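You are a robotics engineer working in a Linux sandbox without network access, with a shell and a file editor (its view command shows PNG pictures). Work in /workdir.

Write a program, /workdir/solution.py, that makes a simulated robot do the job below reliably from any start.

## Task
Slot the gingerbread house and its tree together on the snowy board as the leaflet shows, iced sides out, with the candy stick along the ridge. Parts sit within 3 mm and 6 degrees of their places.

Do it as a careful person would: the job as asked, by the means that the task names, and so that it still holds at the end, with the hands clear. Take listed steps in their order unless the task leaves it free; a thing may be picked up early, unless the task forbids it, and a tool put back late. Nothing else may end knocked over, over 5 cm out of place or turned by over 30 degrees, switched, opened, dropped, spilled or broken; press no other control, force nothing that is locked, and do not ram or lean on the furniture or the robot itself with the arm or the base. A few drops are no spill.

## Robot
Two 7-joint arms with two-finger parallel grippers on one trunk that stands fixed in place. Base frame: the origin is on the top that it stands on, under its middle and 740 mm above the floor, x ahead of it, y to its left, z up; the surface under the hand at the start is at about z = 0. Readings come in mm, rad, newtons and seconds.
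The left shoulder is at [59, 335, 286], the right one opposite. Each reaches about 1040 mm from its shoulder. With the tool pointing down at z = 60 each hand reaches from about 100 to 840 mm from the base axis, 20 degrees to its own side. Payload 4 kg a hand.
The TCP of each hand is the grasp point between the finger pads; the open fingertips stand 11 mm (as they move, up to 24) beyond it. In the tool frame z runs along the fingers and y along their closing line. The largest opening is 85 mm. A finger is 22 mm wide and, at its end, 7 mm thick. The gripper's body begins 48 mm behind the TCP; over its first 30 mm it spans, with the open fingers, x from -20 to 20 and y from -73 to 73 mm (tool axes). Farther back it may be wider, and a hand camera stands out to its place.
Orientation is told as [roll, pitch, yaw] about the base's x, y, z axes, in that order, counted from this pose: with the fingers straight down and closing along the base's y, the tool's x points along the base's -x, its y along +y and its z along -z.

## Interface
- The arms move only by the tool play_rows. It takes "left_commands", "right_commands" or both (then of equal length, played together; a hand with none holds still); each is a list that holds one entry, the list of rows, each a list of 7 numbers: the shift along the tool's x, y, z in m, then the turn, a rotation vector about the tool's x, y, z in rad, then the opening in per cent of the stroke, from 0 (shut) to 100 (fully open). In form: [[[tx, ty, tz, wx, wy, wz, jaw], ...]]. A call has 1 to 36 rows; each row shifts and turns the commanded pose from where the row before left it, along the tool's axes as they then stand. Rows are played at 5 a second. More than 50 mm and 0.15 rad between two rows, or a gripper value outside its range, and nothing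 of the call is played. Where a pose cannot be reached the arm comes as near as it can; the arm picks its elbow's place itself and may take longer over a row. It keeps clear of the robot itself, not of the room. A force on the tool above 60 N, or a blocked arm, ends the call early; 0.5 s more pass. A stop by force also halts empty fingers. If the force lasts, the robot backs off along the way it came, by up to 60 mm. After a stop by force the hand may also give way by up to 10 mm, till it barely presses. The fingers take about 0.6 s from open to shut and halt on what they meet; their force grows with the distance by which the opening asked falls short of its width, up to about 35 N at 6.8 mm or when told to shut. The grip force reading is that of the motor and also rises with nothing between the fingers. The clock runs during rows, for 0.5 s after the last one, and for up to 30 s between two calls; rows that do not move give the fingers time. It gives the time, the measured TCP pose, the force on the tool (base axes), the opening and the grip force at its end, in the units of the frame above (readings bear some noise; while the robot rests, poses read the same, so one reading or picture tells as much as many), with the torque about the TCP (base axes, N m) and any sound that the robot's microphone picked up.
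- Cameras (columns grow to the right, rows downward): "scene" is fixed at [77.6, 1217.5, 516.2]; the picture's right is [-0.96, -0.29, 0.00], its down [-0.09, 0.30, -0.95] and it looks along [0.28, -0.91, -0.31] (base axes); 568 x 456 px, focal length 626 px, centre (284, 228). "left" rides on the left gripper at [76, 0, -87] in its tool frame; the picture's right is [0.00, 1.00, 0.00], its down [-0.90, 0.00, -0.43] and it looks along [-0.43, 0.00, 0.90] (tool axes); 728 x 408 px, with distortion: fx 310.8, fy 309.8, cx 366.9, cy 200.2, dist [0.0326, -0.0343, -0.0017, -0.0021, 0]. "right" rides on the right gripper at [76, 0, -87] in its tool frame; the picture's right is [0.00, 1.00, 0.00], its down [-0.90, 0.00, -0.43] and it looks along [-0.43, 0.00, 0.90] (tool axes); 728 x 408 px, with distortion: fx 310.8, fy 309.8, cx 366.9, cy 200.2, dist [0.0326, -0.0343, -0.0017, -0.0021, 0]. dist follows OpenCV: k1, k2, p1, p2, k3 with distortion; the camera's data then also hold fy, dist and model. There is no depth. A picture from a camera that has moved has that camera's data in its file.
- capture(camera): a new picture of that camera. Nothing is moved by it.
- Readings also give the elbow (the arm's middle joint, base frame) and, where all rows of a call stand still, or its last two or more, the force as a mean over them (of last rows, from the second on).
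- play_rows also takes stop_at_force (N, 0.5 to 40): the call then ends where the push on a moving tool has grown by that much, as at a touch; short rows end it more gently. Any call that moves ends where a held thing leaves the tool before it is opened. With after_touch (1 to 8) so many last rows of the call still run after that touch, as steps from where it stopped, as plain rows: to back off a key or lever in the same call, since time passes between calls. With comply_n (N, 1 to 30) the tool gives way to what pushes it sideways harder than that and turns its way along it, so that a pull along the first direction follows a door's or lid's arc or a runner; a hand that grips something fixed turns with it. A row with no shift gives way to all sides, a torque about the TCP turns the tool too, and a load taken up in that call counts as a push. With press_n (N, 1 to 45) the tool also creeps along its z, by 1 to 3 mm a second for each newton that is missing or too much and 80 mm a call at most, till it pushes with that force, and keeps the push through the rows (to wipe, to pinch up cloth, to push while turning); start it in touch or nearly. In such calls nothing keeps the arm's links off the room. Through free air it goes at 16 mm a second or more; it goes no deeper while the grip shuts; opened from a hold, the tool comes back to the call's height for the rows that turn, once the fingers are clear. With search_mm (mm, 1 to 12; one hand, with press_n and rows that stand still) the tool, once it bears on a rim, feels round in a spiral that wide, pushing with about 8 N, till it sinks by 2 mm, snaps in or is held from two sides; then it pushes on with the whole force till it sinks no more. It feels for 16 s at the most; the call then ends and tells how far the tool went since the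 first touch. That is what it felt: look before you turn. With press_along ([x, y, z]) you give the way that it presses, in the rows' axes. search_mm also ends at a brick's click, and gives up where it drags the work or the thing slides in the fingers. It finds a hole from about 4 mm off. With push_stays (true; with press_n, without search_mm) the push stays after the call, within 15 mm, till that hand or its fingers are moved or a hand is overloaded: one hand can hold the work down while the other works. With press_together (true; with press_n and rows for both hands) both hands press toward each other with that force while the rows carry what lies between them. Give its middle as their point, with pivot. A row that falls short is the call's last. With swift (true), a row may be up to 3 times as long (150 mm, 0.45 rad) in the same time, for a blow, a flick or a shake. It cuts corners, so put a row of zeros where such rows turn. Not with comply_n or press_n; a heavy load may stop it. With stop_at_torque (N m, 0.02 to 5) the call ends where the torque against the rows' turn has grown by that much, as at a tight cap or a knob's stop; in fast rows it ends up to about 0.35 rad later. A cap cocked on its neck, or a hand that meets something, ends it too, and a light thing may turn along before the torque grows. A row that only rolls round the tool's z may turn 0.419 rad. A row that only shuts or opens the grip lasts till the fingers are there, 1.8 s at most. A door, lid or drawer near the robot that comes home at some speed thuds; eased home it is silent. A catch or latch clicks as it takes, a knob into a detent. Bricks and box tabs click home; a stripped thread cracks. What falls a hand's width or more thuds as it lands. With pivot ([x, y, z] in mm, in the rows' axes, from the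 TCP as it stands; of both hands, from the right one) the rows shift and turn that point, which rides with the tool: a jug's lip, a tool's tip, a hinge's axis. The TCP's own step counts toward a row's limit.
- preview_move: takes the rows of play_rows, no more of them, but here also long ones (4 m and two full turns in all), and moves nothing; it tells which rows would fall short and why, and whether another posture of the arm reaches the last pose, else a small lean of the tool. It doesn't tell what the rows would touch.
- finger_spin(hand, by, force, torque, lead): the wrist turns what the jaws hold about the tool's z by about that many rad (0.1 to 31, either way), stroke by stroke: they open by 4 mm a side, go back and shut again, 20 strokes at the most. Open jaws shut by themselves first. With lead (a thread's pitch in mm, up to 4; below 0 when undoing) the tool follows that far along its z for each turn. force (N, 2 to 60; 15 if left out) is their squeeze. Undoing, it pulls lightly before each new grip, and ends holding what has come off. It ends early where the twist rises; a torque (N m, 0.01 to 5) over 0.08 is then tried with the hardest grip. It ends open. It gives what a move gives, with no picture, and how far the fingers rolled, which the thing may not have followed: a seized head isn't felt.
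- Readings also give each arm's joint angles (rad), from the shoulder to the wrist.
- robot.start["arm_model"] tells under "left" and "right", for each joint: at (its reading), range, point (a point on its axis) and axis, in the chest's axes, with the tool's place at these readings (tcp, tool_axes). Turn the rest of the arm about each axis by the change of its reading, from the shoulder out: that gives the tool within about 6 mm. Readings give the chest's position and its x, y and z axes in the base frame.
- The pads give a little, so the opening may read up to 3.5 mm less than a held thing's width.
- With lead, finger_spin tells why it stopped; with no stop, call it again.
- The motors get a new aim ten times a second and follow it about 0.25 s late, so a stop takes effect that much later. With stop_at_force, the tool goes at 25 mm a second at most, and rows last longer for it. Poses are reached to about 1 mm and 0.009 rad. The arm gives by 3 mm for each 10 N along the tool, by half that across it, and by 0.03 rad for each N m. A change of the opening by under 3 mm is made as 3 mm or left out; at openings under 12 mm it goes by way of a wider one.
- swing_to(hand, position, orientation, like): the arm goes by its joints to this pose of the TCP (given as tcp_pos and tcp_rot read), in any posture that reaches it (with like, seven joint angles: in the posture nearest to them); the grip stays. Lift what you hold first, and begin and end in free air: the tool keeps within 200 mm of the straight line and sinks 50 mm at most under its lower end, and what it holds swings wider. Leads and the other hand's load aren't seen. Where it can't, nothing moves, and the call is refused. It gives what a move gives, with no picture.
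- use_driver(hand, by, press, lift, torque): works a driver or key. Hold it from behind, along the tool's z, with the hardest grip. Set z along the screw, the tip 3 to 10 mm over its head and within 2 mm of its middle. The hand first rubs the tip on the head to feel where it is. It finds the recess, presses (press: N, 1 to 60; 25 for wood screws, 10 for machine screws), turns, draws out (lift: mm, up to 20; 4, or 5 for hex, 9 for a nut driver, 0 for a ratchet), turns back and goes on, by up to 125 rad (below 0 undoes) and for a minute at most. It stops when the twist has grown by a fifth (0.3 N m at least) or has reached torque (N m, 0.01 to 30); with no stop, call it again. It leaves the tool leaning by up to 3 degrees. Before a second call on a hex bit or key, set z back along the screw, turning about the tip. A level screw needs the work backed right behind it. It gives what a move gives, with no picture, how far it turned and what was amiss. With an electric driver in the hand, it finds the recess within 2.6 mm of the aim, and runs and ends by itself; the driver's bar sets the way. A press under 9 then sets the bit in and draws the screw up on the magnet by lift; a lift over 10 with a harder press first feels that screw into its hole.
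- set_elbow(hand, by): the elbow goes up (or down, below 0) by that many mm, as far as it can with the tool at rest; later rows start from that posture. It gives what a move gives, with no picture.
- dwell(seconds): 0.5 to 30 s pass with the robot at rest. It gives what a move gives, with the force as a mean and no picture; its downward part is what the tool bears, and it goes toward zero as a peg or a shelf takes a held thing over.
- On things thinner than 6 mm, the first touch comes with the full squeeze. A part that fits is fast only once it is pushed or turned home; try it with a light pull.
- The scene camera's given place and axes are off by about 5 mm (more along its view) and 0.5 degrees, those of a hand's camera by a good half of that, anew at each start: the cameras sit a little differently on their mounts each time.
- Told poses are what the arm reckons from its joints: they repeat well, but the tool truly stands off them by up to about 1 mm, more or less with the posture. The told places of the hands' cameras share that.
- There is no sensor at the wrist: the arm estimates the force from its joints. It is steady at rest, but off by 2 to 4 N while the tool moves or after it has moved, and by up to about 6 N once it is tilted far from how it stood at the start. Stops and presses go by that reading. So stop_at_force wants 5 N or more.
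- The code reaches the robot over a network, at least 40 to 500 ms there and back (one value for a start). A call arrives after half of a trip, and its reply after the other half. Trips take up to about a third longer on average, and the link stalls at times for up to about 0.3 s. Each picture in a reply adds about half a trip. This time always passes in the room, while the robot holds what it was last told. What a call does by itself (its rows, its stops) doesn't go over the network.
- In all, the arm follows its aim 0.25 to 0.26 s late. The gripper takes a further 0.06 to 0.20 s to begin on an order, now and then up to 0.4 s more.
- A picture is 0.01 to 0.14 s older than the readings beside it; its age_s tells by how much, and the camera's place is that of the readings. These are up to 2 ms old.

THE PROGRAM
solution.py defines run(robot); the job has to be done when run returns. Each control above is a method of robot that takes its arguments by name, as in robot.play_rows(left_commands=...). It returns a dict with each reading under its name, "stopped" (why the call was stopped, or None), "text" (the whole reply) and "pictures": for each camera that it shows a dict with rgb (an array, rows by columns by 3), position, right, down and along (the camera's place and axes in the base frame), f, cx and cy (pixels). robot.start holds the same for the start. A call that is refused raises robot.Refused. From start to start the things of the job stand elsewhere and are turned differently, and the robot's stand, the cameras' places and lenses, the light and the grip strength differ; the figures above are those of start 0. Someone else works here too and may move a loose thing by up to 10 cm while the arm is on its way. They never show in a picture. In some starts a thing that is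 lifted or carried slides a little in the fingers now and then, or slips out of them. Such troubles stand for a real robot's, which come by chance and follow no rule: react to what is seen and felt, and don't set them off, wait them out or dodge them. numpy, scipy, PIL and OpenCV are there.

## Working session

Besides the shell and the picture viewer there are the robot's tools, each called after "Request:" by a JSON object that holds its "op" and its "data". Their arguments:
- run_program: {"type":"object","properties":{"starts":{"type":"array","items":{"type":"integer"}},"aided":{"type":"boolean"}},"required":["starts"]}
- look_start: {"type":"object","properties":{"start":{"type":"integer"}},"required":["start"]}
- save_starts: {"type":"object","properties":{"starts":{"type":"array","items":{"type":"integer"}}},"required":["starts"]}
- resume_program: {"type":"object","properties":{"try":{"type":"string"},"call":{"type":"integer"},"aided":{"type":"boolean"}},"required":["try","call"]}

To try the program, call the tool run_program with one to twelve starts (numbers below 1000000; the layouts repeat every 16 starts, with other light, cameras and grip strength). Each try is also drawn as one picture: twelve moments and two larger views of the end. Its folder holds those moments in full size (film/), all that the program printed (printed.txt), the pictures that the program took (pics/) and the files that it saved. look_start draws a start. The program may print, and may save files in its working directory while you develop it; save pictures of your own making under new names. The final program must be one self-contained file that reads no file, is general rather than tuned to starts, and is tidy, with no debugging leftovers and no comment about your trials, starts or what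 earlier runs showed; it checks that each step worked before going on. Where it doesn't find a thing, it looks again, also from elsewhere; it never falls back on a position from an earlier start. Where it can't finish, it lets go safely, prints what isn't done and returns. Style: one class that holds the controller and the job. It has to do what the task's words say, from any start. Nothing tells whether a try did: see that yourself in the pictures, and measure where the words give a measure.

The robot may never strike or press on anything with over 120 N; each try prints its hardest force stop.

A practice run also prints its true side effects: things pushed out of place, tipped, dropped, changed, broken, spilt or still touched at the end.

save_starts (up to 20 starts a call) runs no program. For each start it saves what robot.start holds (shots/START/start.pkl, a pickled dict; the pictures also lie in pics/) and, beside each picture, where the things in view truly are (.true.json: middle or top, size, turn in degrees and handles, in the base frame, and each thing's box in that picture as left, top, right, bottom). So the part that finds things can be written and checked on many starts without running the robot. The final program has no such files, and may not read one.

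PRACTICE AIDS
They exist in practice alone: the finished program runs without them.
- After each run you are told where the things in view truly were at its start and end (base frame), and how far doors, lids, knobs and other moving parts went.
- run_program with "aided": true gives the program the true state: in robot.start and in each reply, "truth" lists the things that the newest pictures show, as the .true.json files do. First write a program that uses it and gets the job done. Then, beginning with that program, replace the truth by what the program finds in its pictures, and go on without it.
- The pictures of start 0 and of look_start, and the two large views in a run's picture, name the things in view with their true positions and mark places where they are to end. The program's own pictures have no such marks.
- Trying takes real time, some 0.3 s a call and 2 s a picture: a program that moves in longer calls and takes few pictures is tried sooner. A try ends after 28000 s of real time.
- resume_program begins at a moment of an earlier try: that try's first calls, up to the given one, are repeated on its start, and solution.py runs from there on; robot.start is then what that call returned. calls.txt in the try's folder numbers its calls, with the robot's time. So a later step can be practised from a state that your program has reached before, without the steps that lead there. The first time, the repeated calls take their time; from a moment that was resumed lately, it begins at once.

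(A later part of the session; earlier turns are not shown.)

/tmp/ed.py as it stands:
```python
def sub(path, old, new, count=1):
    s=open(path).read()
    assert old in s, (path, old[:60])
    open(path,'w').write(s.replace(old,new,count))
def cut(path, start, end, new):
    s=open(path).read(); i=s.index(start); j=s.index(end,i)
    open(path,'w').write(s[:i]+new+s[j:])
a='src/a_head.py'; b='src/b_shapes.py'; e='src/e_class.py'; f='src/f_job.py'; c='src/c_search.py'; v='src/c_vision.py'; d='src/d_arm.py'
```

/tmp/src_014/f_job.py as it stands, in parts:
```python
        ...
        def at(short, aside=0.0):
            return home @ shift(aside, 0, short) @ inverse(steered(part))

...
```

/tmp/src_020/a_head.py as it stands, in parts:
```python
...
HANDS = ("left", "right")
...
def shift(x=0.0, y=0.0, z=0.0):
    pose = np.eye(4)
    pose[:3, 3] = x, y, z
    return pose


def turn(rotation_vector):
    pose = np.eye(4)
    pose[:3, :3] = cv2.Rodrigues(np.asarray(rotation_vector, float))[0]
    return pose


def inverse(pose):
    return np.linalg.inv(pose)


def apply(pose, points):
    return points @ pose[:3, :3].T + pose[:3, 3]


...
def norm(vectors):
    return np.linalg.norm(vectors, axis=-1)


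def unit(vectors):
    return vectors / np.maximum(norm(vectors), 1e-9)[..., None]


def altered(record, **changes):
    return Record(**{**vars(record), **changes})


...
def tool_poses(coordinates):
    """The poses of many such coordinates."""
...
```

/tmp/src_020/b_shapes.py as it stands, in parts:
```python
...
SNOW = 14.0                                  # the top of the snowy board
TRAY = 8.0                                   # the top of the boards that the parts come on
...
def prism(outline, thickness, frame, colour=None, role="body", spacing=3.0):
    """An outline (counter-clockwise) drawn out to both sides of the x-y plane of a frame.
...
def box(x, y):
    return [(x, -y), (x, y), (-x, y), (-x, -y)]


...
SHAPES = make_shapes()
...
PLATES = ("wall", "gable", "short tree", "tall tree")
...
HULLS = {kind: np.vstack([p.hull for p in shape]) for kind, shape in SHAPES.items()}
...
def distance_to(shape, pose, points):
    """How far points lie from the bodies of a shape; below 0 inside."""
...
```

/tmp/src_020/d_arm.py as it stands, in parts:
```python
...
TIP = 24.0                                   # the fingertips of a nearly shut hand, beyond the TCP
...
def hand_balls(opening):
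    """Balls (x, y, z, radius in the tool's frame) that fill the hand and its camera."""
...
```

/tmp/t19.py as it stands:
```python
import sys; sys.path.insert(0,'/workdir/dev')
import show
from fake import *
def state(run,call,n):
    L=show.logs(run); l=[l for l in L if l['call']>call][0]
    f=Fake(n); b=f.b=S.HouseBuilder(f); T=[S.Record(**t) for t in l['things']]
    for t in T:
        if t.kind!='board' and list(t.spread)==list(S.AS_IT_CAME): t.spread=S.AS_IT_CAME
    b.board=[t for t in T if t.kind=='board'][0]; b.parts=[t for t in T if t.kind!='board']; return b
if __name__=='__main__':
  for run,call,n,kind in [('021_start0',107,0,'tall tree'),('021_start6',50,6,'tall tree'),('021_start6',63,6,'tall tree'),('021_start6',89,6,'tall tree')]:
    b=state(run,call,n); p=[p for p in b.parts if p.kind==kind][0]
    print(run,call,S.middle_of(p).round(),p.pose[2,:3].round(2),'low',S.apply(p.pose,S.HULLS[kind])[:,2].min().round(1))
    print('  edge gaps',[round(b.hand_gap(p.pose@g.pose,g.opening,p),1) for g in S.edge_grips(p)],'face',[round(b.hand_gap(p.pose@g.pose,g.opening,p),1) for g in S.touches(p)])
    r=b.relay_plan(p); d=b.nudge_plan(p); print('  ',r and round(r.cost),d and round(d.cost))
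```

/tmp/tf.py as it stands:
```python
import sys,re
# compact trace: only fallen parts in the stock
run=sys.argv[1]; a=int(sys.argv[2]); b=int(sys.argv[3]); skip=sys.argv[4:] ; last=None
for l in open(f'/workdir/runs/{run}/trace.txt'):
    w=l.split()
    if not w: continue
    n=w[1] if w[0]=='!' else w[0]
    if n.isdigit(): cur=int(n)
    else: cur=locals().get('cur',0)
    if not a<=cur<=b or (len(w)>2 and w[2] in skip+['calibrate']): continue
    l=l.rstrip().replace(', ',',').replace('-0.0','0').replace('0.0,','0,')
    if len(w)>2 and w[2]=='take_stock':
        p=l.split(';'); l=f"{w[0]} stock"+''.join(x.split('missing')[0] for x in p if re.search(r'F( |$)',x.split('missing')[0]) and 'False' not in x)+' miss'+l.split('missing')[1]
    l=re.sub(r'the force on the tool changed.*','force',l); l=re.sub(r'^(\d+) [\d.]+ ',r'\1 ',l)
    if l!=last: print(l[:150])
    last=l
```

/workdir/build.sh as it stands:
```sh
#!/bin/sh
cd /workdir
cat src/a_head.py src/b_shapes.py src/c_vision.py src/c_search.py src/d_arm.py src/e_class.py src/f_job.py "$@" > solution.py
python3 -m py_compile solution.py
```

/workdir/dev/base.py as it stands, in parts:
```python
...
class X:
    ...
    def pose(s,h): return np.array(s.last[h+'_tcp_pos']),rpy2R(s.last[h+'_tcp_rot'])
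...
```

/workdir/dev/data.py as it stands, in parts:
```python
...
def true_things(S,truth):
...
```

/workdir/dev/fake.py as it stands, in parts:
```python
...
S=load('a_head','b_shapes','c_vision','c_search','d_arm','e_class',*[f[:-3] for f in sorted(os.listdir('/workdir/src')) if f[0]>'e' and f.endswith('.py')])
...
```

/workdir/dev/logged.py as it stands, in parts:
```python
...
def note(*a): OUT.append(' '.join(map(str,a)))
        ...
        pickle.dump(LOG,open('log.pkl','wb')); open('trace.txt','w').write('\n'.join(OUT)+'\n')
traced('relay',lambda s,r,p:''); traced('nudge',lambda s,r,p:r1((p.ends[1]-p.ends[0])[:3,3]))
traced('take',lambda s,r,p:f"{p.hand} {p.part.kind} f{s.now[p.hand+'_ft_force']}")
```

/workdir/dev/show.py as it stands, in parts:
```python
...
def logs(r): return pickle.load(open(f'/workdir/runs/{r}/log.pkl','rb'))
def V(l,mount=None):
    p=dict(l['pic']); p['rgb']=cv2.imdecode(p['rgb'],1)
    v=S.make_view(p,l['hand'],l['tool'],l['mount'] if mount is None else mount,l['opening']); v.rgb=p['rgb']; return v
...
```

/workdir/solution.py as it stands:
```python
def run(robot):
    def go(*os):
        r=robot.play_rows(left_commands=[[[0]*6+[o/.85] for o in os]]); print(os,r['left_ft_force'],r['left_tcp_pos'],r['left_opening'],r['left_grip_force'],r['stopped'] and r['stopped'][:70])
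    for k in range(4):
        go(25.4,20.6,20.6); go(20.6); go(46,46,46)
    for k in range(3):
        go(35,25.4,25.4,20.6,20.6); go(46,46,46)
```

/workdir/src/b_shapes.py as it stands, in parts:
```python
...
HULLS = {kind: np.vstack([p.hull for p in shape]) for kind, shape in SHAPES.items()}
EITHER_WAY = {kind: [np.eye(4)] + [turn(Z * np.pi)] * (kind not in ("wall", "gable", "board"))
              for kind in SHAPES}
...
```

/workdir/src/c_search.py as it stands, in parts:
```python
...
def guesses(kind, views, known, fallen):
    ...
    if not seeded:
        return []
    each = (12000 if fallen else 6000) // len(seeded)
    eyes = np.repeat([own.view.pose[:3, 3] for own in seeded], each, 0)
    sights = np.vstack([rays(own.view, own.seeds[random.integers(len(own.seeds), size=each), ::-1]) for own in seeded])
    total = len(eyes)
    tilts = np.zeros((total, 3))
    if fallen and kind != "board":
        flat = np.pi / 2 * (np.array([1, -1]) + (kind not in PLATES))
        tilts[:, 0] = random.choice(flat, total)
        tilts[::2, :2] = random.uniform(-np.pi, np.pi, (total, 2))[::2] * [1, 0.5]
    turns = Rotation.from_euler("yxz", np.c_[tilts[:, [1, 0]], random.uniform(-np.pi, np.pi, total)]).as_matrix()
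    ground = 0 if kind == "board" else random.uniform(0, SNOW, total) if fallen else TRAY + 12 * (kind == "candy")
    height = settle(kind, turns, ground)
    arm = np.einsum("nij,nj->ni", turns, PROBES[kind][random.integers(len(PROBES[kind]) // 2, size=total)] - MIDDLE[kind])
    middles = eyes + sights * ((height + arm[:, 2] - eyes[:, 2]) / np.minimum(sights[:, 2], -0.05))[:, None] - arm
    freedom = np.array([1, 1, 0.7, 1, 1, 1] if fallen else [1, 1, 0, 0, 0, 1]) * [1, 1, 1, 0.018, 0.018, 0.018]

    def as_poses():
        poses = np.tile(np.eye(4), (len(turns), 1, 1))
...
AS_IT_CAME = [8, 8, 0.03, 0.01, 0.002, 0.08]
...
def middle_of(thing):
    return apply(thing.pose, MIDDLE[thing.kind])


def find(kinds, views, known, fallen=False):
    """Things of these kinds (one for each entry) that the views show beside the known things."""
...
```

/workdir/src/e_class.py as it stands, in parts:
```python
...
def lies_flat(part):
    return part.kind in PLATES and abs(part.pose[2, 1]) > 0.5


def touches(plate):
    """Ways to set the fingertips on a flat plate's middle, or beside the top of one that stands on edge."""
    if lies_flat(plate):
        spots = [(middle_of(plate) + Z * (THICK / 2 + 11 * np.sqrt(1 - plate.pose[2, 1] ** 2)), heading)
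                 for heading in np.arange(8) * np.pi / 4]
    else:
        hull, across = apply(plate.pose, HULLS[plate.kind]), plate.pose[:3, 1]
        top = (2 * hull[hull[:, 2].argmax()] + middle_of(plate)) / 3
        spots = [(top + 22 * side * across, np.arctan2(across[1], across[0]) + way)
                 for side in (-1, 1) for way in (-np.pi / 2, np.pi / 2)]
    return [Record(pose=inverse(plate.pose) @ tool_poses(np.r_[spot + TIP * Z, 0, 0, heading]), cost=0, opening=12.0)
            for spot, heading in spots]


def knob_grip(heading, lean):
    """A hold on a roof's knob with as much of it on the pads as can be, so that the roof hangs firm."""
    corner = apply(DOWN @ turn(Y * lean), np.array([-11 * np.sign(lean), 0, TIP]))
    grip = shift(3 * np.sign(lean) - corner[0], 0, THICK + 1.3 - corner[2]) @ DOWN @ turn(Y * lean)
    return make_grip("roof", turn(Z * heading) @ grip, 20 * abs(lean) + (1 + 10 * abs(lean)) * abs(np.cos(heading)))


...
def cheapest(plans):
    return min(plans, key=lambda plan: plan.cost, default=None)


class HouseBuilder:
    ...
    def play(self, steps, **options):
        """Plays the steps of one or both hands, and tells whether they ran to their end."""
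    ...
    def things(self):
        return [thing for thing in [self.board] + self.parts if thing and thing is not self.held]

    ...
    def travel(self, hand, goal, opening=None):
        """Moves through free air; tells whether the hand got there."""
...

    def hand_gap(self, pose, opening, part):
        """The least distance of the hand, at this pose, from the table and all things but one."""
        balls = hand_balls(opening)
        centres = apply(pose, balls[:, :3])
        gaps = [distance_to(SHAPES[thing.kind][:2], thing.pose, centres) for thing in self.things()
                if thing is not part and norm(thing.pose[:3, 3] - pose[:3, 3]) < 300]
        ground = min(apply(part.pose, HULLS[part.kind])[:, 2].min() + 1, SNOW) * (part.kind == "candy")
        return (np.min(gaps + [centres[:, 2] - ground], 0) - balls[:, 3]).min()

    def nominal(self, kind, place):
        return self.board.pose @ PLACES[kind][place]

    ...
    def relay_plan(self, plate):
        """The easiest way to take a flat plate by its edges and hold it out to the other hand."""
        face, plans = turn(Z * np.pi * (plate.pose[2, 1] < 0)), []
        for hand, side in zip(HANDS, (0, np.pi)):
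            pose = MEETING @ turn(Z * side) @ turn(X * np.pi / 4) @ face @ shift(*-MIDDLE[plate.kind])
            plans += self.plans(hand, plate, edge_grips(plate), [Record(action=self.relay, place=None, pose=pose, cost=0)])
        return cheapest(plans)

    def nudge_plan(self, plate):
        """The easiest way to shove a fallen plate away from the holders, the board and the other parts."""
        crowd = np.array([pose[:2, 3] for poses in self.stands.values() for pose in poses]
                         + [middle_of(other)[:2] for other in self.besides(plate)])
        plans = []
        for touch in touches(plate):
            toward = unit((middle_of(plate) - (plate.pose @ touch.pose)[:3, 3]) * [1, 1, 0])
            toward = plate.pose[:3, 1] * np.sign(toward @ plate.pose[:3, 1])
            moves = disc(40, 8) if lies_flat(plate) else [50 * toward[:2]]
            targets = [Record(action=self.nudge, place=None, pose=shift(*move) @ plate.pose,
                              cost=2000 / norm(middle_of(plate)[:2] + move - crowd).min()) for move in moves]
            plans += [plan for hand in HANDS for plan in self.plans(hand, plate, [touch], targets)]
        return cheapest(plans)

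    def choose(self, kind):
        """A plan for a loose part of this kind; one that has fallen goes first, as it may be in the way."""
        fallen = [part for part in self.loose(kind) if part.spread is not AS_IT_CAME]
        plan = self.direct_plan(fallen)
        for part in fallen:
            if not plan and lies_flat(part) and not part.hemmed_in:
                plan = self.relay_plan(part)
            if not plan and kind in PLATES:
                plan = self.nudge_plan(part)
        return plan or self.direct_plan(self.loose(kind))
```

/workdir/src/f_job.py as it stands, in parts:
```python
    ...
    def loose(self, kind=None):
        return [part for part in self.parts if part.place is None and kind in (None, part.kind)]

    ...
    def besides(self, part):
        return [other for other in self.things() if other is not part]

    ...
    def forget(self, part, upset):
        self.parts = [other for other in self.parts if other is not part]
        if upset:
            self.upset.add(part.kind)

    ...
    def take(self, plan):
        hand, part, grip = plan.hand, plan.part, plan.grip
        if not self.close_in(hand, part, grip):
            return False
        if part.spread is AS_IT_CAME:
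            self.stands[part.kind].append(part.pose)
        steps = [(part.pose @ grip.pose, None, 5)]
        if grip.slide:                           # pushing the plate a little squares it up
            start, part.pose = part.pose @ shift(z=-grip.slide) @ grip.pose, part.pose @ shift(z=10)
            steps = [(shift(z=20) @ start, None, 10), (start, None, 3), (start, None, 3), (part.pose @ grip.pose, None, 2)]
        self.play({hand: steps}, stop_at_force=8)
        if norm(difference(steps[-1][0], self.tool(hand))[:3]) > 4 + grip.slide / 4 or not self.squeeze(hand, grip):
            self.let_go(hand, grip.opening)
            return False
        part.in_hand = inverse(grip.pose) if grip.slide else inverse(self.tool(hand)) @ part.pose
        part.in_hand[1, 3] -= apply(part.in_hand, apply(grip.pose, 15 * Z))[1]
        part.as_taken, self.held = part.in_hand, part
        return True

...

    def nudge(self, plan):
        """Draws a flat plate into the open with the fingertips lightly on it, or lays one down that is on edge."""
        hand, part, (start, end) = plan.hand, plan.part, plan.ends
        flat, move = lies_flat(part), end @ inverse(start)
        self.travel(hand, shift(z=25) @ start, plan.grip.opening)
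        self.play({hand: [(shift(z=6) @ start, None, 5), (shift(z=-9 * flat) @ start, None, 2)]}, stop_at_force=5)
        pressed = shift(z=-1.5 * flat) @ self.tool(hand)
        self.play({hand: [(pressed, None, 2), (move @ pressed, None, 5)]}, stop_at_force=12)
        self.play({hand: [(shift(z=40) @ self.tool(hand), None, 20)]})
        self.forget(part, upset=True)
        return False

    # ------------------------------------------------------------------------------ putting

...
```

```bash
cd /workdir && python3 - <<'EOF'
exec(open('/tmp/ed.py').read())
sub(e,'[:, 2].min() + 1, SNOW) * (part.kind == "candy")','[:, 2].min() + 2, SNOW + 2) * (part.kind == "candy")')
EOF
cat > dev/drop.py <<'EOF'

# ---- development only: lets go of each kind of part once, soon after the lift, to rehearse the recovery
_Base=Logged
class Logged(_Base):
    def __init__(s,robot):
        super().__init__(robot); s.rng=np.random.default_rng(int(robot.start['pictures']['left']['rgb'].astype(int).sum())%9973); s.drops=list(DROP_KINDS); s.story=[]
    def put(s,plan):
        h=plan.hand; kind=plan.part.kind
        if kind in s.drops:
            s.drops.remove(kind); was=s.jaw[h]*.85; up=s.rng.uniform(18,45)
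            s.play({h:[(shift(z=18)@s.aim[h],None,11),(shift(*s.rng.normal(0,5,2),up)@s.aim[h]@turn(s.rng.normal(0,.1,3)),None,20)]}); here=s.aim[h]
            s.play({h:[(here,was+20,5)]+[(here,None,5)]*2+[(shift(z=40)@here,None,20),(shift(z=40)@here,was,5),(shift(z=40)@here,was,5)]})
            note('DROPPED',kind,round(up)); s.story.append('\n'+kind+':')
        return super().put(plan)
    def choose(s,kind):
        for p in s.loose(kind):
            if lies_flat(p) and FORCE_DRAG and not any('nudge' in w for w in s.story): p.hemmed_in=True
        return super().choose(kind)
    def carry_out(s,plan):
        if plan.part.spread is not AS_IT_CAME: s.story.append(f"{plan.action.__name__ if plan.action==s.fetch else 'relay' if plan.action==s.relay else 'nudge'}@{s.robot.n}/{np.degrees(np.arccos(plan.part.pose[2,2])):.0f}")
        super().carry_out(plan)
    def build(s):
        try: super().build()
        finally: print(' '.join(s.story).replace('\n',''))
DROP_KINDS=['wall','gable','short tree','tall tree','candy','roof']; FORCE_DRAG=True
EOF
python3 dev/fake.py 2 0 && ./build.sh dev/logged.py dev/drop.py
```

```text
0 t 311 {'joint': (0.15, 'wall', 'r7'), 'miss': (-0.0, 'tall tree', ''), 'leaf': (69.09, 'tall tree', '')} r4/0 r7/0 r5/0 r5/0 r15/18 r22/28 r18/20 r4/0 r5/0 
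```

Request:
{"op": "run_program", "data": {"starts": [2,4,7,9], "aided": true}}

```text
start 2: the program ran to its end; ended at 625 s after 396 calls; force stops 0; side effects: none; picture: runs/024_start2/film.png
truly, at the start (base frame, mm): snowy cake board middle [504.0, -24.0, 11.0], turned 138.0 degrees; gingerbread side wall middle [703.0, -161.0, 38.0], turned 132.0 degrees; gingerbread gable middle [588.0, -266.0, 62.0], turned 132.0 degrees; gingerbread roof middle [762.0, -286.0, 18.0], turned 132.0 degrees; short biscuit tree middle [648.0, -212.0, 40.0], turned 132.0 degrees; gingerbread side wall middle [371.0, 173.0, 38.0], turned 135.0 degrees; gingerbread gable middle [262.0, 64.0, 62.0], turned 135.0 degrees; gingerbread roof middle [250.0, 238.0, 18.0], turned 135.0 degrees; tall biscuit tree middle [318.0, 120.0, 51.0], turned 135.0 degrees; candy stick middle [163.0, 156.0, 25.0], turned -136.0 degrees; gingerbread leaflet middle [273.0, -195.0, 133.0], turned 135.0 degrees; second gingerbread board middle [272.0, 159.0, 12.0], turned 135.0 degrees; first gingerbread board middle [684.0, -260.0, 10.0], turned 132.0 degrees
truly, at the end (base frame, mm): snowy cake board middle [504.0, -24.0, 11.0], turned 138.0 degrees; gingerbread side wall middle [563.0, -78.0, 44.0], turned 48.0 degrees; gingerbread gable middle [557.0, -18.0, 68.0], turned 138.0 degrees; gingerbread roof middle [561.0, -77.0, 99.0], turned 138.0 degrees; short biscuit tree middle [466.0, 65.0, 46.0], turned 48.0 degrees; gingerbread side wall middle [496.0, -17.0, 44.0], turned -132.0 degrees; gingerbread gable middle [503.0, -77.0, 68.0], turned -42.0 degrees; gingerbread roof middle [246.0, 241.0, 18.0], turned 137.0 degrees; tall biscuit tree middle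 [466.0, 65.0, 57.0], turned 138.0 degrees; candy stick middle [163.0, 156.0, 25.0], turned -133.0 degrees
Not in place: roof, candy
wall: fetch@41/0 fetch@59/1 gable: fetch@141/0 roof: short tree: fetch@257/0 tall tree: nudge@303/89 relay@316/87

start 4: the program ran to its end; ended at 912 s after 492 calls; force stops 0; side effects: none; picture: runs/024_start4/film.png
truly, at the start (base frame, mm): snowy cake board middle [482.0, 9.0, 11.0], turned 36.0 degrees; gingerbread side wall middle [663.0, -144.0, 38.0], turned 131.0 degrees; gingerbread gable middle [545.0, -245.0, 62.0], turned 131.0 degrees; gingerbread roof middle [719.0, -270.0, 18.0], turned 131.0 degrees; short biscuit tree middle [606.0, -193.0, 40.0], turned 131.0 degrees; gingerbread side wall middle [361.0, 206.0, 38.0], turned 134.0 degrees; gingerbread gable middle [248.0, 99.0, 62.0], turned 134.0 degrees; gingerbread roof middle [208.0, 259.0, 18.0], turned -39.0 degrees; tall biscuit tree middle [306.0, 154.0, 51.0], turned 134.0 degrees; candy stick middle [152.0, 194.0, 25.0], turned -137.0 degrees; gingerbread leaflet middle [280.0, -233.0, 133.0], turned 136.0 degrees; second gingerbread board middle [261.0, 194.0, 12.0], turned 134.0 degrees; first gingerbread board middle [641.0, -242.0, 10.0], turned 131.0 degrees
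truly, at the end (base frame, mm): snowy cake board middle [481.0, 10.0, 11.0], turned 36.0 degrees; gingerbread side wall middle [490.0, 16.0, 44.0], turned 126.0 degrees; gingerbread gable middle [431.0, 21.0, 68.0], turned -144.0 degrees; gingerbread roof middle [722.0, -279.0, 18.0], turned 128.0 degrees; short biscuit tree middle [576.0, 30.0, 46.0], turned 126.0 degrees; gingerbread side wall middle [417.0, -38.0, 44.0], turned -54.0 degrees; gingerbread gable middle [478.0, -43.0, 68.0], turned 36.0 degrees; gingerbread roof middle [419.0, -36.0, 99.0], turned 36.0 degrees; tall biscuit tree middle [577.0, 30.0, 57.0], turned -144.0 degrees; candy stick middle [152.0, 194.0, 25.0], turned -139.0 degrees; gingerbread leaflet middle [349.0, -261.0, 133.0], turned 133.0 degrees
Not in place: roof, candy
wall: nudge@43/104 relay@56/104 gable: relay@169/53 nudge@190/53 relay@203/59 nudge@224/59 fetch@237/68 roof: short tree: fetch@366/0 fetch@396/10 tall tree: relay@421/77

start 7: the program ran to its end; ended at 827 s after 476 calls; force stops 0; side effects: none; picture: runs/024_start7/film.png
truly, at the start (base frame, mm): snowy cake board middle [511.0, -18.0, 11.0], turned 127.0 degrees; gingerbread side wall middle [704.0, -159.0, 38.0], turned 135.0 degrees; gingerbread gable middle [594.0, -269.0, 62.0], turned 135.0 degrees; gingerbread roof middle [769.0, -281.0, 18.0], turned 135.0 degrees; short biscuit tree middle [651.0, -212.0, 40.0], turned 135.0 degrees; gingerbread side wall middle [371.0, 173.0, 38.0], turned 135.0 degrees; gingerbread gable middle [262.0, 64.0, 62.0], turned 135.0 degrees; gingerbread roof middle [235.0, 263.0, 18.0], turned -142.0 degrees; tall biscuit tree middle [318.0, 120.0, 51.0], turned 135.0 degrees; candy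 stick middle [163.0, 156.0, 25.0], turned -135.0 degrees; gingerbread leaflet middle [284.0, -241.0, 133.0], turned 135.0 degrees; second gingerbread board middle [272.0, 159.0, 12.0], turned 135.0 degrees; first gingerbread board middle [689.0, -258.0, 10.0], turned 135.0 degrees
truly, at the end (base frame, mm): snowy cake board middle [511.0, -18.0, 11.0], turned 127.0 degrees; gingerbread side wall middle [559.0, -83.0, 44.0], turned 37.0 degrees; gingerbread gable middle [594.0, -268.0, 62.0], turned 135.0 degrees; gingerbread roof middle [769.0, -281.0, 18.0], turned 135.0 degrees; short biscuit tree middle [562.0, -195.0, 12.0], turned 83.0 degrees; gingerbread side wall middle [505.0, -9.0, 44.0], turned -143.0 degrees; gingerbread gable middle [214.0, 8.0, 8.0], turned 128.0 degrees; gingerbread roof middle [235.0, 263.0, 18.0], turned -142.0 degrees; tall biscuit tree middle [318.0, 120.0, 51.0], turned 135.0 degrees; candy stick middle [163.0, 156.0, 25.0], turned -133.0 degrees; gingerbread leaflet middle [280.0, -246.0, 133.0], turned 137.0 degrees
Not in place: gable, gable, roof, roof, candy, short tree, tall tree
wall: fetch@52/5 nudge@100/100 relay@113/99 gable: relay@205/101 nudge@239/95 relay@252/95 nudge@273/95 relay@286/95 nudge@307/95 relay@320/95 short tree: nudge@362/90 nudge@375/89 nudge@388/90 nudge@401/90 nudge@414/89 nudge@427/89 nudge@440/89

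start 9: the program ran to its end; ended at 438 s after 264 calls; force stops 0; side effects: none; picture: runs/024_start9/film.png
truly, at the start (base frame, mm): snowy cake board middle [484.0, -46.0, 11.0], turned 135.0 degrees; gingerbread side wall middle [702.0, -166.0, 38.0], turned 130.0 degrees; gingerbread gable middle [584.0, -266.0, 62.0], turned 130.0 degrees; gingerbread roof middle [756.0, -293.0, 18.0], turned 130.0 degrees; short biscuit tree middle [645.0, -214.0, 40.0], turned 130.0 degrees; gingerbread side wall middle [377.0, 186.0, 38.0], turned 138.0 degrees; gingerbread gable middle [272.0, 72.0, 62.0], turned 138.0 degrees; gingerbread roof middle [215.0, 240.0, 18.0], turned 41.0 degrees; tall biscuit tree middle [326.0, 131.0, 51.0], turned 138.0 degrees; candy stick middle [169.0, 159.0, 25.0], turned -132.0 degrees; gingerbread leaflet middle [279.0, -220.0, 133.0], turned 134.0 degrees; second gingerbread board middle [279.0, 168.0, 12.0], turned 138.0 degrees; first gingerbread board middle [680.0, -264.0, 10.0], turned 130.0 degrees
truly, at the end (base frame, mm): snowy cake board middle [484.0, -46.0, 11.0], turned 135.0 degrees; gingerbread side wall middle [739.0, -141.0, 10.0], turned 126.0 degrees; gingerbread gable middle [584.0, -266.0, 62.0], turned 130.0 degrees; gingerbread roof middle [757.0, -293.0, 18.0], turned 130.0 degrees; short biscuit tree middle [673.0, -313.0, 16.0], turned -131.0 degrees; gingerbread side wall middle [377.0, 186.0, 38.0], turned 138.0 degrees; gingerbread gable middle [272.0, 72.0, 62.0], turned 138.0 degrees; gingerbread roof middle [215.0, 240.0, 18.0], turned 41.0 degrees; tall biscuit tree middle [326.0, 131.0, 51.0], turned 138.0 degrees; candy stick middle [169.0, 159.0, 25.0], turned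 -132.0 degrees; gingerbread leaflet middle [279.0, -220.0, 133.0], turned 134.0 degrees
Not in place: wall, wall, gable, gable, roof, roof, candy, short tree, tall tree
wall: nudge@43/109 nudge@56/100 nudge@69/101 nudge@82/101 nudge@95/101 nudge@108/101 nudge@121/101 short tree: nudge@154/99 nudge@167/79 nudge@180/88 nudge@193/89 nudge@206/89 nudge@219/89 nudge@232/88
```

```bash
cd /workdir && python3 /tmp/tf.py 024_start2 180 240 squeeze look_at_load | head -12 | cut -c1-200; echo; python3 /tmp/tf.py 024_start7 205 300 close_in | grep -v "^[0-9]* next_plan" | cut -c1-130; python3 - <<'EOF'
import sys; sys.path.insert(0,'/tmp')
from t19 import *
for run,call,n,kind in [('024_start7',375,7,'short tree'),('024_start7',427,7,'short tree'),('024_start9',56,9,'wall'),('024_start9',108,9,'wall'),('024_start9',206,9,'short tree')]:
    b=state(run,call,n); L=show.logs(run); l=[l for l in L if l['call']<=call][-1]
    T=[t for t in true_things(S,l['truth']) if t.kind==kind and t.t['tilt']>40]; print(run,call,T[0].t['centre'],[ (t.kind,S.middle_of(t).round().tolist()) for t in b.parts if S.norm(S.middle_of(t)-T[0].t['centre'])<130])
EOF
```

```text
186 bring True board s0.92 err[0,-0.1,0.0] tilt0
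189 slot_in True off[0.3,0.5,2.2,0,-0.1,-0.1] f[0.2,-0.8,4.3]
194 check True gable s0.94 err[-0.1,0,0.2] tilt0 place 1 off[0,0,0,0,0,0.0]
194 next_plan  roof right place 0 cost 4 grip [0,0,32.3,0,0,89.5]
200 close_in True roof s0.88 err[0.8,0.1,0.0] tilt0
202 take True right roof f[1.2,0,1.2]
DROPPED roof 27
214 stock roof s0.99 err[0.2,1.1,13.5] tilt0F  miss []
214 next_plan  roof right place 1 cost 7 grip [0,0,32.3,0,0,29.8]
220 close_in True roof s0.90 err[0,-0.7,0.0] tilt0
222 take True right roof f[-0.8,-1.1,-0.1]
229 bring True board s0.96 err[-0.5,0.4,0.0] tilt0

205 stock gable s0.93 err[-0.2,-1.0,-0.7] tilt101F  miss []
228 squeeze False 80.1 0.1N
230 take False left gable f[0,1.1,-0.9]
230 relay False
239 stock gable s0.96 err[-0.9,0.1,-0.1] tilt95F  miss []
   ! 241 411.7 stopped in row 10 (left hand): force
243 nudge False [-28.3,-28.3,0.0]
252 stock gable s0.97 err[0.1,-0.6,-0.3] tilt95F  miss []
   ! 262 447.1 stopped in row 15 (left hand): force
264 take False left gable f[0,0.2,-0.8]
264 relay False
273 stock gable s0.96 err[-0.1,-0.4,0.1] tilt95F  miss []
   ! 275 467.9 stopped in row 10 (left hand): force
277 nudge False [-28.3,-28.3,0.0]
286 stock gable s0.97 err[0,-1.2,-0.2] tilt95F  miss []
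   ! 296 503.2 stopped in row 16 (left hand): force
298 take False left gable f[-0.2,-0.4,-0.3]
298 relay False
024_start7 375 [577.0, -207.0, 12.0] [('gable', [594.0, -269.0, 62.0])]
024_start7 427 [572.0, -200.0, 12.0] [('gable', [594.0, -269.0, 62.0]), ('wall', [559.0, -82.0, 44.0])]
024_start9 56 [740.0, -141.0, 10.0] [('short tree', [644.0, -215.0, 40.0])]
024_start9 108 [739.0, -141.0, 10.0] [('short tree', [645.0, -215.0, 40.0])]
024_start9 206 [673.0, -312.0, 16.0] [('roof', [757.0, -293.0, 18.0]), ('gable', [583.0, -265.0, 62.0])]
```

```bash
cd /workdir && python3 - <<'EOF'
exec(open('/tmp/ed.py').read())
cut(c,'''        flat = np.pi / 2 * (np.array([1, -1])''','''    turns = Rotation.from_euler''','''        tilts[:, 0] = random.choice([-1, 1], total) * np.pi / 2 * (kind in PLATES)
        tilts[::2, :2] = random.uniform(-np.pi, np.pi, (total, 2))[::2] * (0.3 if kind == "roof" else [1, 0.5])
''')
EOF
python3 /tmp/tf.py 024_start7 362 402 | cut -c1-140; python3 /tmp/tf.py 024_start9 43 82 | cut -c1-140; python3 dev/show.py 024_start7 372:180,60,540,264:2 252:180,60,540,264:2 024_start9 56:180,60,540,264:2 206:180,60,540,264:2
```

```text
362 stock gable s0.96 err[0.8,-1.0,-2.0] tilt95F short tree s0.97 err[-0.2,0.4,0.0] tilt90F  miss []
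362 next_plan  short tree right place None cost 25 grip [0,-27.5,31.9,89.7,0.1,150.6]
   ! 364 618.8 stopped in row 10 (right hand): force
366 nudge False [-28.3,28.3,0.0]
375 stock gable s0.96 err[0.2,-1.1,-1.2] tilt95F short tree s0.97 err[-0.3,-0.6,-0.3] tilt90F  miss []
375 next_plan  short tree right place None cost 26 grip [-0.3,27.7,32.4,-88.7,-0.9,-30.1]
   ! 377 645.2 stopped in row 10 (right hand): force
379 nudge False [-28.3,28.3,0.0]
388 stock gable s0.96 err[0.8,0,-1.1] tilt95F short tree s0.96 err[0.5,0.7,-0.6] tilt90F  miss []
388 next_plan  short tree right place None cost 25 grip [0,-27.6,32.2,89.1,0.1,-166.6]
   ! 390 670.2 stopped in row 10 (right hand): force
392 nudge False [-28.3,28.3,0.0]
401 stock gable s0.96 err[6.4,1.1,1.7] tilt95F short tree s0.98 err[0.1,-0.6,-0.4] tilt90F  miss []
401 next_plan  short tree right place None cost 23 grip [-0.5,27.7,32.0,-89.5,-1.5,-166.6]
43 stock wall s0.94 err[0.5,-0.7,0] tilt109F  miss []
43 next_plan  wall right place None cost 39 grip [0.1,29.4,20.1,-108.1,0.2,9.5]
   ! 45 77.5 stopped in row 11 (right hand): force
47 nudge False [-28.3,28.3,0.0]
56 stock wall s0.96 err[0.2,-0.6,-0.3] tilt101F  miss []
56 next_plan  wall right place None cost 38 grip [-0.5,29.0,24.7,-99.9,-1.6,-169.1]
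   ! 58 99.0 stopped in row 10 (right hand): force
60 nudge False [-28.3,28.3,0.0]
69 stock wall s0.97 err[-0.5,-1.4,0.5] tilt101F  miss []
69 next_plan  wall right place None cost 39 grip [-0.5,29.1,24.3,-100.6,-1.9,10.2]
   ! 71 120.5 stopped in row 10 (right hand): force
73 nudge False [-28.3,28.3,0.0]
82 stock wall s0.97 err[-0.3,-0.9,0.5] tilt101F  miss []
82 next_plan  wall right place None cost 38 grip [-0.5,29.0,24.6,-100,-1.7,-169.0]
```

View /tmp/v.png

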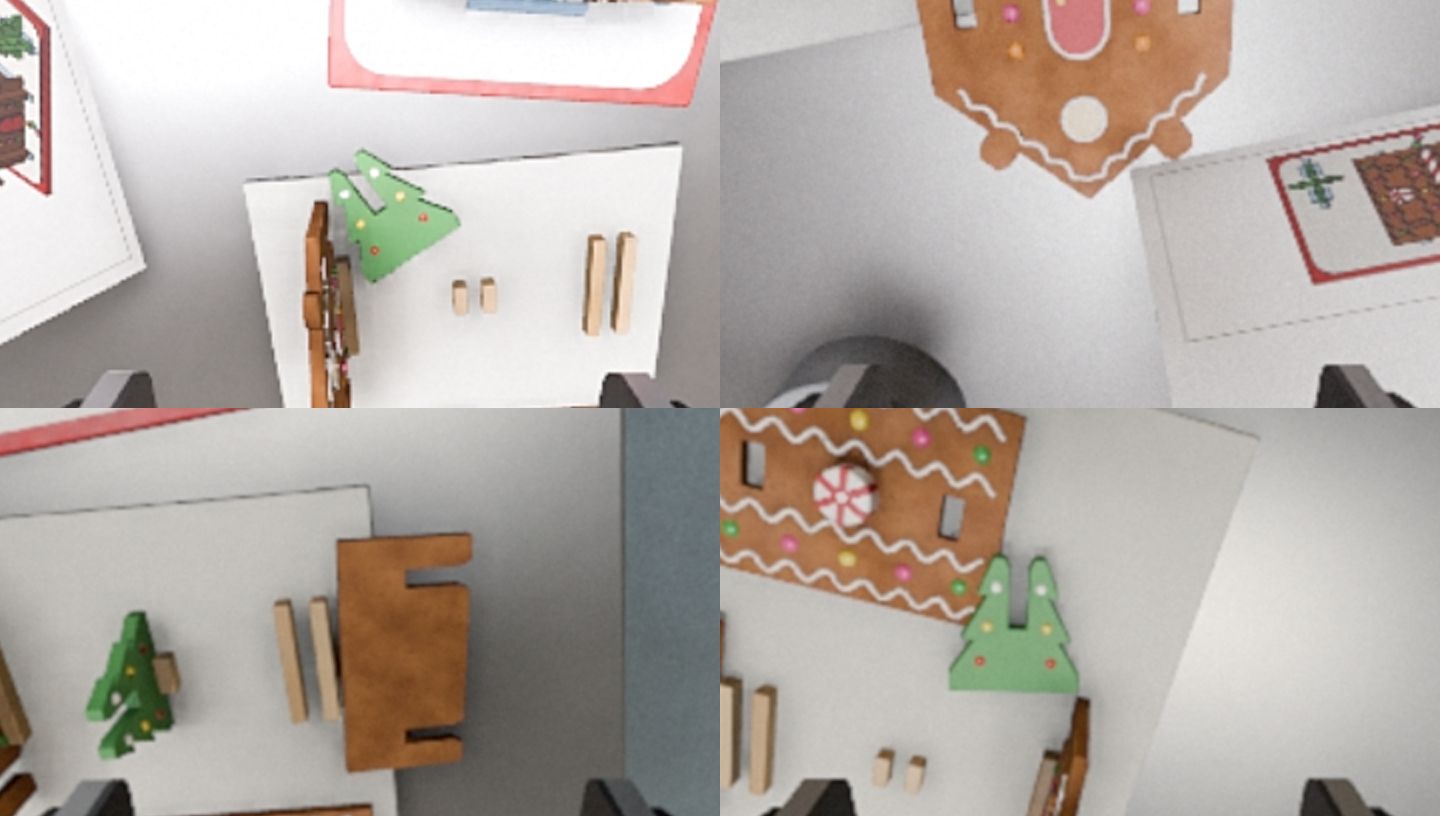

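```bash
cd /workdir && python3 - <<'EOF'
exec(open('/tmp/ed.py').read())
sub(b,'''EITHER_WAY = {''','''HOLDERS = {kind: [prism(box(length, 13), 12, shift(z=TRAY + 6))] for kind, length in zip(PLATES, (31, 31, 9, 9))}
EITHER_WAY = {''')
cut(e,'def touches(plate):','def knob_grip(','''def shoves(plate):
    """Ways to push a fallen plate, along the table or over: the way, and fingertip poses to begin at."""
    hull, middle = apply(plate.pose, HULLS[plate.kind]), middle_of(plate)
    for axis in plate.pose[:3, (0, 2) if lies_flat(plate) else (1,)].T:
        for way in unit(np.outer((1, -1), axis * [1, 1, 0])):
            along = (hull - middle) @ way
            spot = middle + way * (along.min() - 16)
            spot[2] = hull[along < along.min() + 6, 2].mean() - 1 if lies_flat(plate) else middle[2] + 10
            poses = tool_poses(np.array([np.r_[spot + TIP * Z, 0, 0, np.arctan2(way[1], way[0]) + k * np.pi / 2]
                                         for k in range(4)]))
            yield way, [Record(pose=inverse(plate.pose) @ pose, cost=0, opening=8.0) for pose in poses]


''')
cut(e,'    def hand_gap','    def nominal','''    def gap(self, points, part):
        """How far points lie from the empty holders and from all things but one."""
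        shapes = [(SHAPES[thing.kind][:2], thing.pose) for thing in self.besides(part)]
        shapes += [(HOLDERS[kind], pose @ shift(z=-TRAY)) for kind in PLATES for pose in self.stands[kind]]
        return np.min([distance_to(shape, pose, points) for shape, pose in shapes
                       if norm(pose[:3, 3] - points[0]) < 300] + [np.full(len(points), 99)], 0)

    def hand_gap(self, pose, opening, part):
        """The least distance of the hand, at this pose, from the ground and from all but this part."""
        balls = hand_balls(opening)
        centres = apply(pose, balls[:, :3])
        ground = min(apply(part.pose, HULLS[part.kind])[:, 2].min(), SNOW) + 2 if part.kind == "candy" else 0
        return (np.minimum(self.gap(centres, part), centres[:, 2] - ground) - balls[:, 3]).min()

''')
cut(e,'    def nudge_plan','    def choose','''    def shove_plan(self, plate):
        """The easiest way to push a fallen plate, best to where it can be taken by its edges."""
        rim, plans = apply(plate.pose, SHAPES[plate.kind][0].edges[::4, 0]), []
        for way, touches in shoves(plate):
            targets = []
            for length in (25, 45, 65):
                moved = altered(plate, pose=shift(*way * length) @ plate.pose)
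                cost = 100 * (self.gap(rim + way * length, plate).min() < -2.5) + (targets[-1].cost // 100 * 100 if targets else 0)
                cost += 40 * (lies_flat(plate) and not self.relay_plan(moved, plate)) - length / 20 + 4
                targets.append(Record(action=self.shove, place=None, pose=moved.pose, cost=cost))
            plans += [plan for hand in HANDS for plan in self.plans(hand, plate, touches, targets)]
        return cheapest(plans)

''')
EOF
grep -n "def relay_plan" -B1 -A8 src/e_class.py; grep -n "def plans" -A24 src/e_class.py | tail -8
```

```text
368-
369:    def relay_plan(self, plate):
370-        """The easiest way to take a flat plate by its edges and hold it out to the other hand."""
371-        face, plans = turn(Z * np.pi * (plate.pose[2, 1] < 0)), []
372-        for hand, side in zip(HANDS, (0, np.pi)):
373-            pose = MEETING @ turn(Z * side) @ turn(X * np.pi / 4) @ face @ shift(*-MIDDLE[plate.kind])
374-            plans += self.plans(hand, plate, edge_grips(plate), [Record(action=self.relay, place=None, pose=pose, cost=0)])
375-        return cheapest(plans)
376-
377-    def shove_plan(self, plate):
349-            if plan.place not in best and plan.cost < 400 and min(
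350-                    self.hand_gap(pose, plan.grip.opening, part) for pose in plan.ends) > -1.5:
351-                best[plan.place] = plan
352-        return list(best.values())
353-
354-    def targets(self, kind):
355-        return [Record(action=self.fetch, place=place, way=way, pose=self.nominal(kind, place) @ way, cost=0)
356-                for place in self.open_places(kind) for way in EITHER_WAY[kind]]
```

```bash
cd /workdir && python3 - <<'EOF'
exec(open('/tmp/ed.py').read())
cut(e,'    def shove_plan','    def choose','''    def shove_plan(self, plate):
        """The easiest way to push a fallen plate, best to where it can be taken by its edges."""
        lay, plans = plate.pose, []
        rim = apply(lay, SHAPES[plate.kind][0].edges[::4, 0])
        for way, touches in list(shoves(plate)):
            targets = []
            for length in (25, 45, 65):
                if self.gap(rim + way * length, plate).min() < -2.5:
                    break
                plate.pose = shift(*way * length) @ lay
                cost = 100 * (lies_flat(plate) and not self.relay_plan(plate)) - length / 20
                targets.append(Record(action=self.shove, place=None, pose=plate.pose, cost=cost))
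            plate.pose = lay
            plans += [plan for hand in HANDS for plan in self.plans(hand, plate, touches, targets)]
        return cheapest(plans)

''')
sub(e,'self.nudge_plan(part)','self.shove_plan(part)')
cut(f,'    def nudge(self, plan):','    # ------------------------------------------------------------------------------ putting','''    def shove(self, plan):
        """Pushes a flat plate into the open, or lays down one that stands on a side edge."""
        hand, (start, end) = plan.hand, plan.ends
        self.travel(hand, shift(z=25) @ start, plan.grip.opening)
        self.play({hand: [(start, None, 3), (end, None, 5)]}, stop_at_force=6)
        self.play({hand: [(shift(z=40) @ self.aim[hand], None, 20)]})
        self.forget(plan.part, upset=True)
        return False

''')
cut(f,'''        if grip.slide:                           # pushing''','''        self.play({hand: steps}, stop_at_force=8)''','''        if grip.slide:                           # a wiggle finds the slots, and the last push squares the plate up
            start = part.pose @ shift(z=-grip.slide) @ grip.pose
            steps = [(shift(z=20) @ start, None, 10), (start, None, 3)]
            steps += [(part.pose @ shift(1.5 * np.sin(z * np.pi / 10), 0, z) @ grip.pose, None, 2.1)
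                      for z in range(-grip.slide, 11)[::2]]
            part.pose = part.pose @ shift(z=10)
''')
EOF
sed -i "s/traced('nudge'/traced('shove'/" dev/logged.py; sed -i "s/'nudge'/'shove'/g; s/FORCE_DRAG=True/FORCE_DRAG=False/" dev/drop.py
cat > /tmp/t20.py <<'EOF'
import sys,time; sys.path.insert(0,'/tmp')
from t19 import *
for run,call,n,kind in [('024_start7',375,7,'short tree'),('024_start7',252,7,'gable'),('024_start9',56,9,'wall'),('024_start9',206,9,'short tree'),('021_start0',107,0,'tall tree'),('021_start6',50,6,'tall tree'),('021_start3',48,3,'tall tree'),('020_start35',269,35,'short tree'),('024_start4',169,4,'gable')]:
    b=state(run,call,n%16); L=show.logs(run); l=[l for l in L if l['call']<=call][-1]
    first=[S.Record(**t) for t in [l for l in L if l['tag']=='close_in'][0]['things']]
    for t in first:
        if t.kind in S.PLATES and not any(q.kind==t.kind and S.norm((q.pose-t.pose)[:3,3])<8 for q in b.parts): b.stands[t.kind].append(t.pose)
    T=[t for t in true_things(S,l['truth']) if t.kind==kind and t.t['tilt']>40][0]
    P=[q for q in b.parts if q.kind==kind and S.norm(S.middle_of(q)-T.t['centre'])<50]
    if P: p=P[0]
    else: p=S.find([kind],[show.V(x) for x in L if call-8<x['call']<=call],b.things(),True)[0]; b.parts.append(p)
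    t=time.time(); r=S.lies_flat(p) and b.relay_plan(p); d=b.shove_plan(p)
    print(run,call,kind,S.middle_of(p).round(),p.pose[2,:3].round(2),'relay',r and round(r.cost),'shove',d and (round(d.cost),(d.ends[1]-d.ends[0])[:2,3].round()),round(time.time()-t,1),'s')
EOF
python3 /tmp/t20.py
```

```text
024_start7 375 short tree [ 576. -206.   16.] [-0.11 -0.99 -0.02] relay None shove (102, array([25., -4.])) 0.3 s
024_start7 252 gable [214.   8.   9.] [ 0.01 -1.   -0.09] relay 4 shove (-1, array([-40.,  51.])) 0.8 s
024_start9 56 wall [ 740. -140.   12.] [ 0.04 -0.99 -0.1 ] relay None shove (243, array([ 15., -20.])) 0.2 s
024_start9 206 short tree [ 673. -312.   17.] [ 0.04  0.98 -0.18] relay 9 shove (5, array([-46., -46.])) 0.3 s
021_start0 107 tall tree [358.  81.   7.] [ 0.18  0.98 -0.06] relay None shove None 0.7 s
021_start6 50 tall tree [274. 236.  32.] [ 0.31 -0.92  0.26] relay None shove (50, array([ -8., -24.])) 0.4 s
021_start3 48 tall tree [561. 157.  21.] [ 0.89  0.02 -0.45] relay False shove (1, array([ 30., -57.])) 0.2 s
020_start35 269 short tree [337. -77.  12.] [-0.01  1.   -0.01] relay None shove (0, array([ 29., -35.])) 0.6 s
024_start4 169 gable [279. 124.  51.] [-0.   0.8  0.6] relay 8 shove (0, array([47., 45.])) 0.6 s
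```

```bash
cd /workdir && python3 dev/fake.py 2 0 && python3 dev/fake2.py 1 4 >/dev/null && ./build.sh dev/logged.py dev/drop.py
```

```text
0 t 311 {'joint': (0.15, 'wall', 'r7'), 'miss': (-0.0, 'tall tree', ''), 'leaf': (69.09, 'tall tree', '')} r4/0 r7/0 r5/0 r5/0 r15/18 r22/28 r18/20 r4/0 r5/0 
Traceback (most recent call last):
  File "/workdir/dev/fake2.py", line 28, in <module>
    with contextlib.redirect_stdout(io.StringIO()): b.build()
                                                    ~~~~~~~^^
  File "S", line 1615, in build
  File "/workdir/dev/fake2.py", line 25, in survey
    if s.board is None: super().survey()
                        ~~~~~~~~~~~~~~^^
  File "S", line 1305, in survey
  File "S", line 1067, in unwind
  File "/workdir/dev/fake2.py", line 22, in play
    s.gap=min(getattr(s,'gap',1e9),(S.norm(A[:,None]-Bb)-a[:,3:]-b[:,3]).min()); return r
          ~~~^^^^^^^^^^^^^^^^^^^^^^^^^^^^^^^^^^^^^^^^^^^^^^^^^^^^^^^^^^^^^^^^^^
TypeError: '<' not supported between instances of 'float' and 'method'
```

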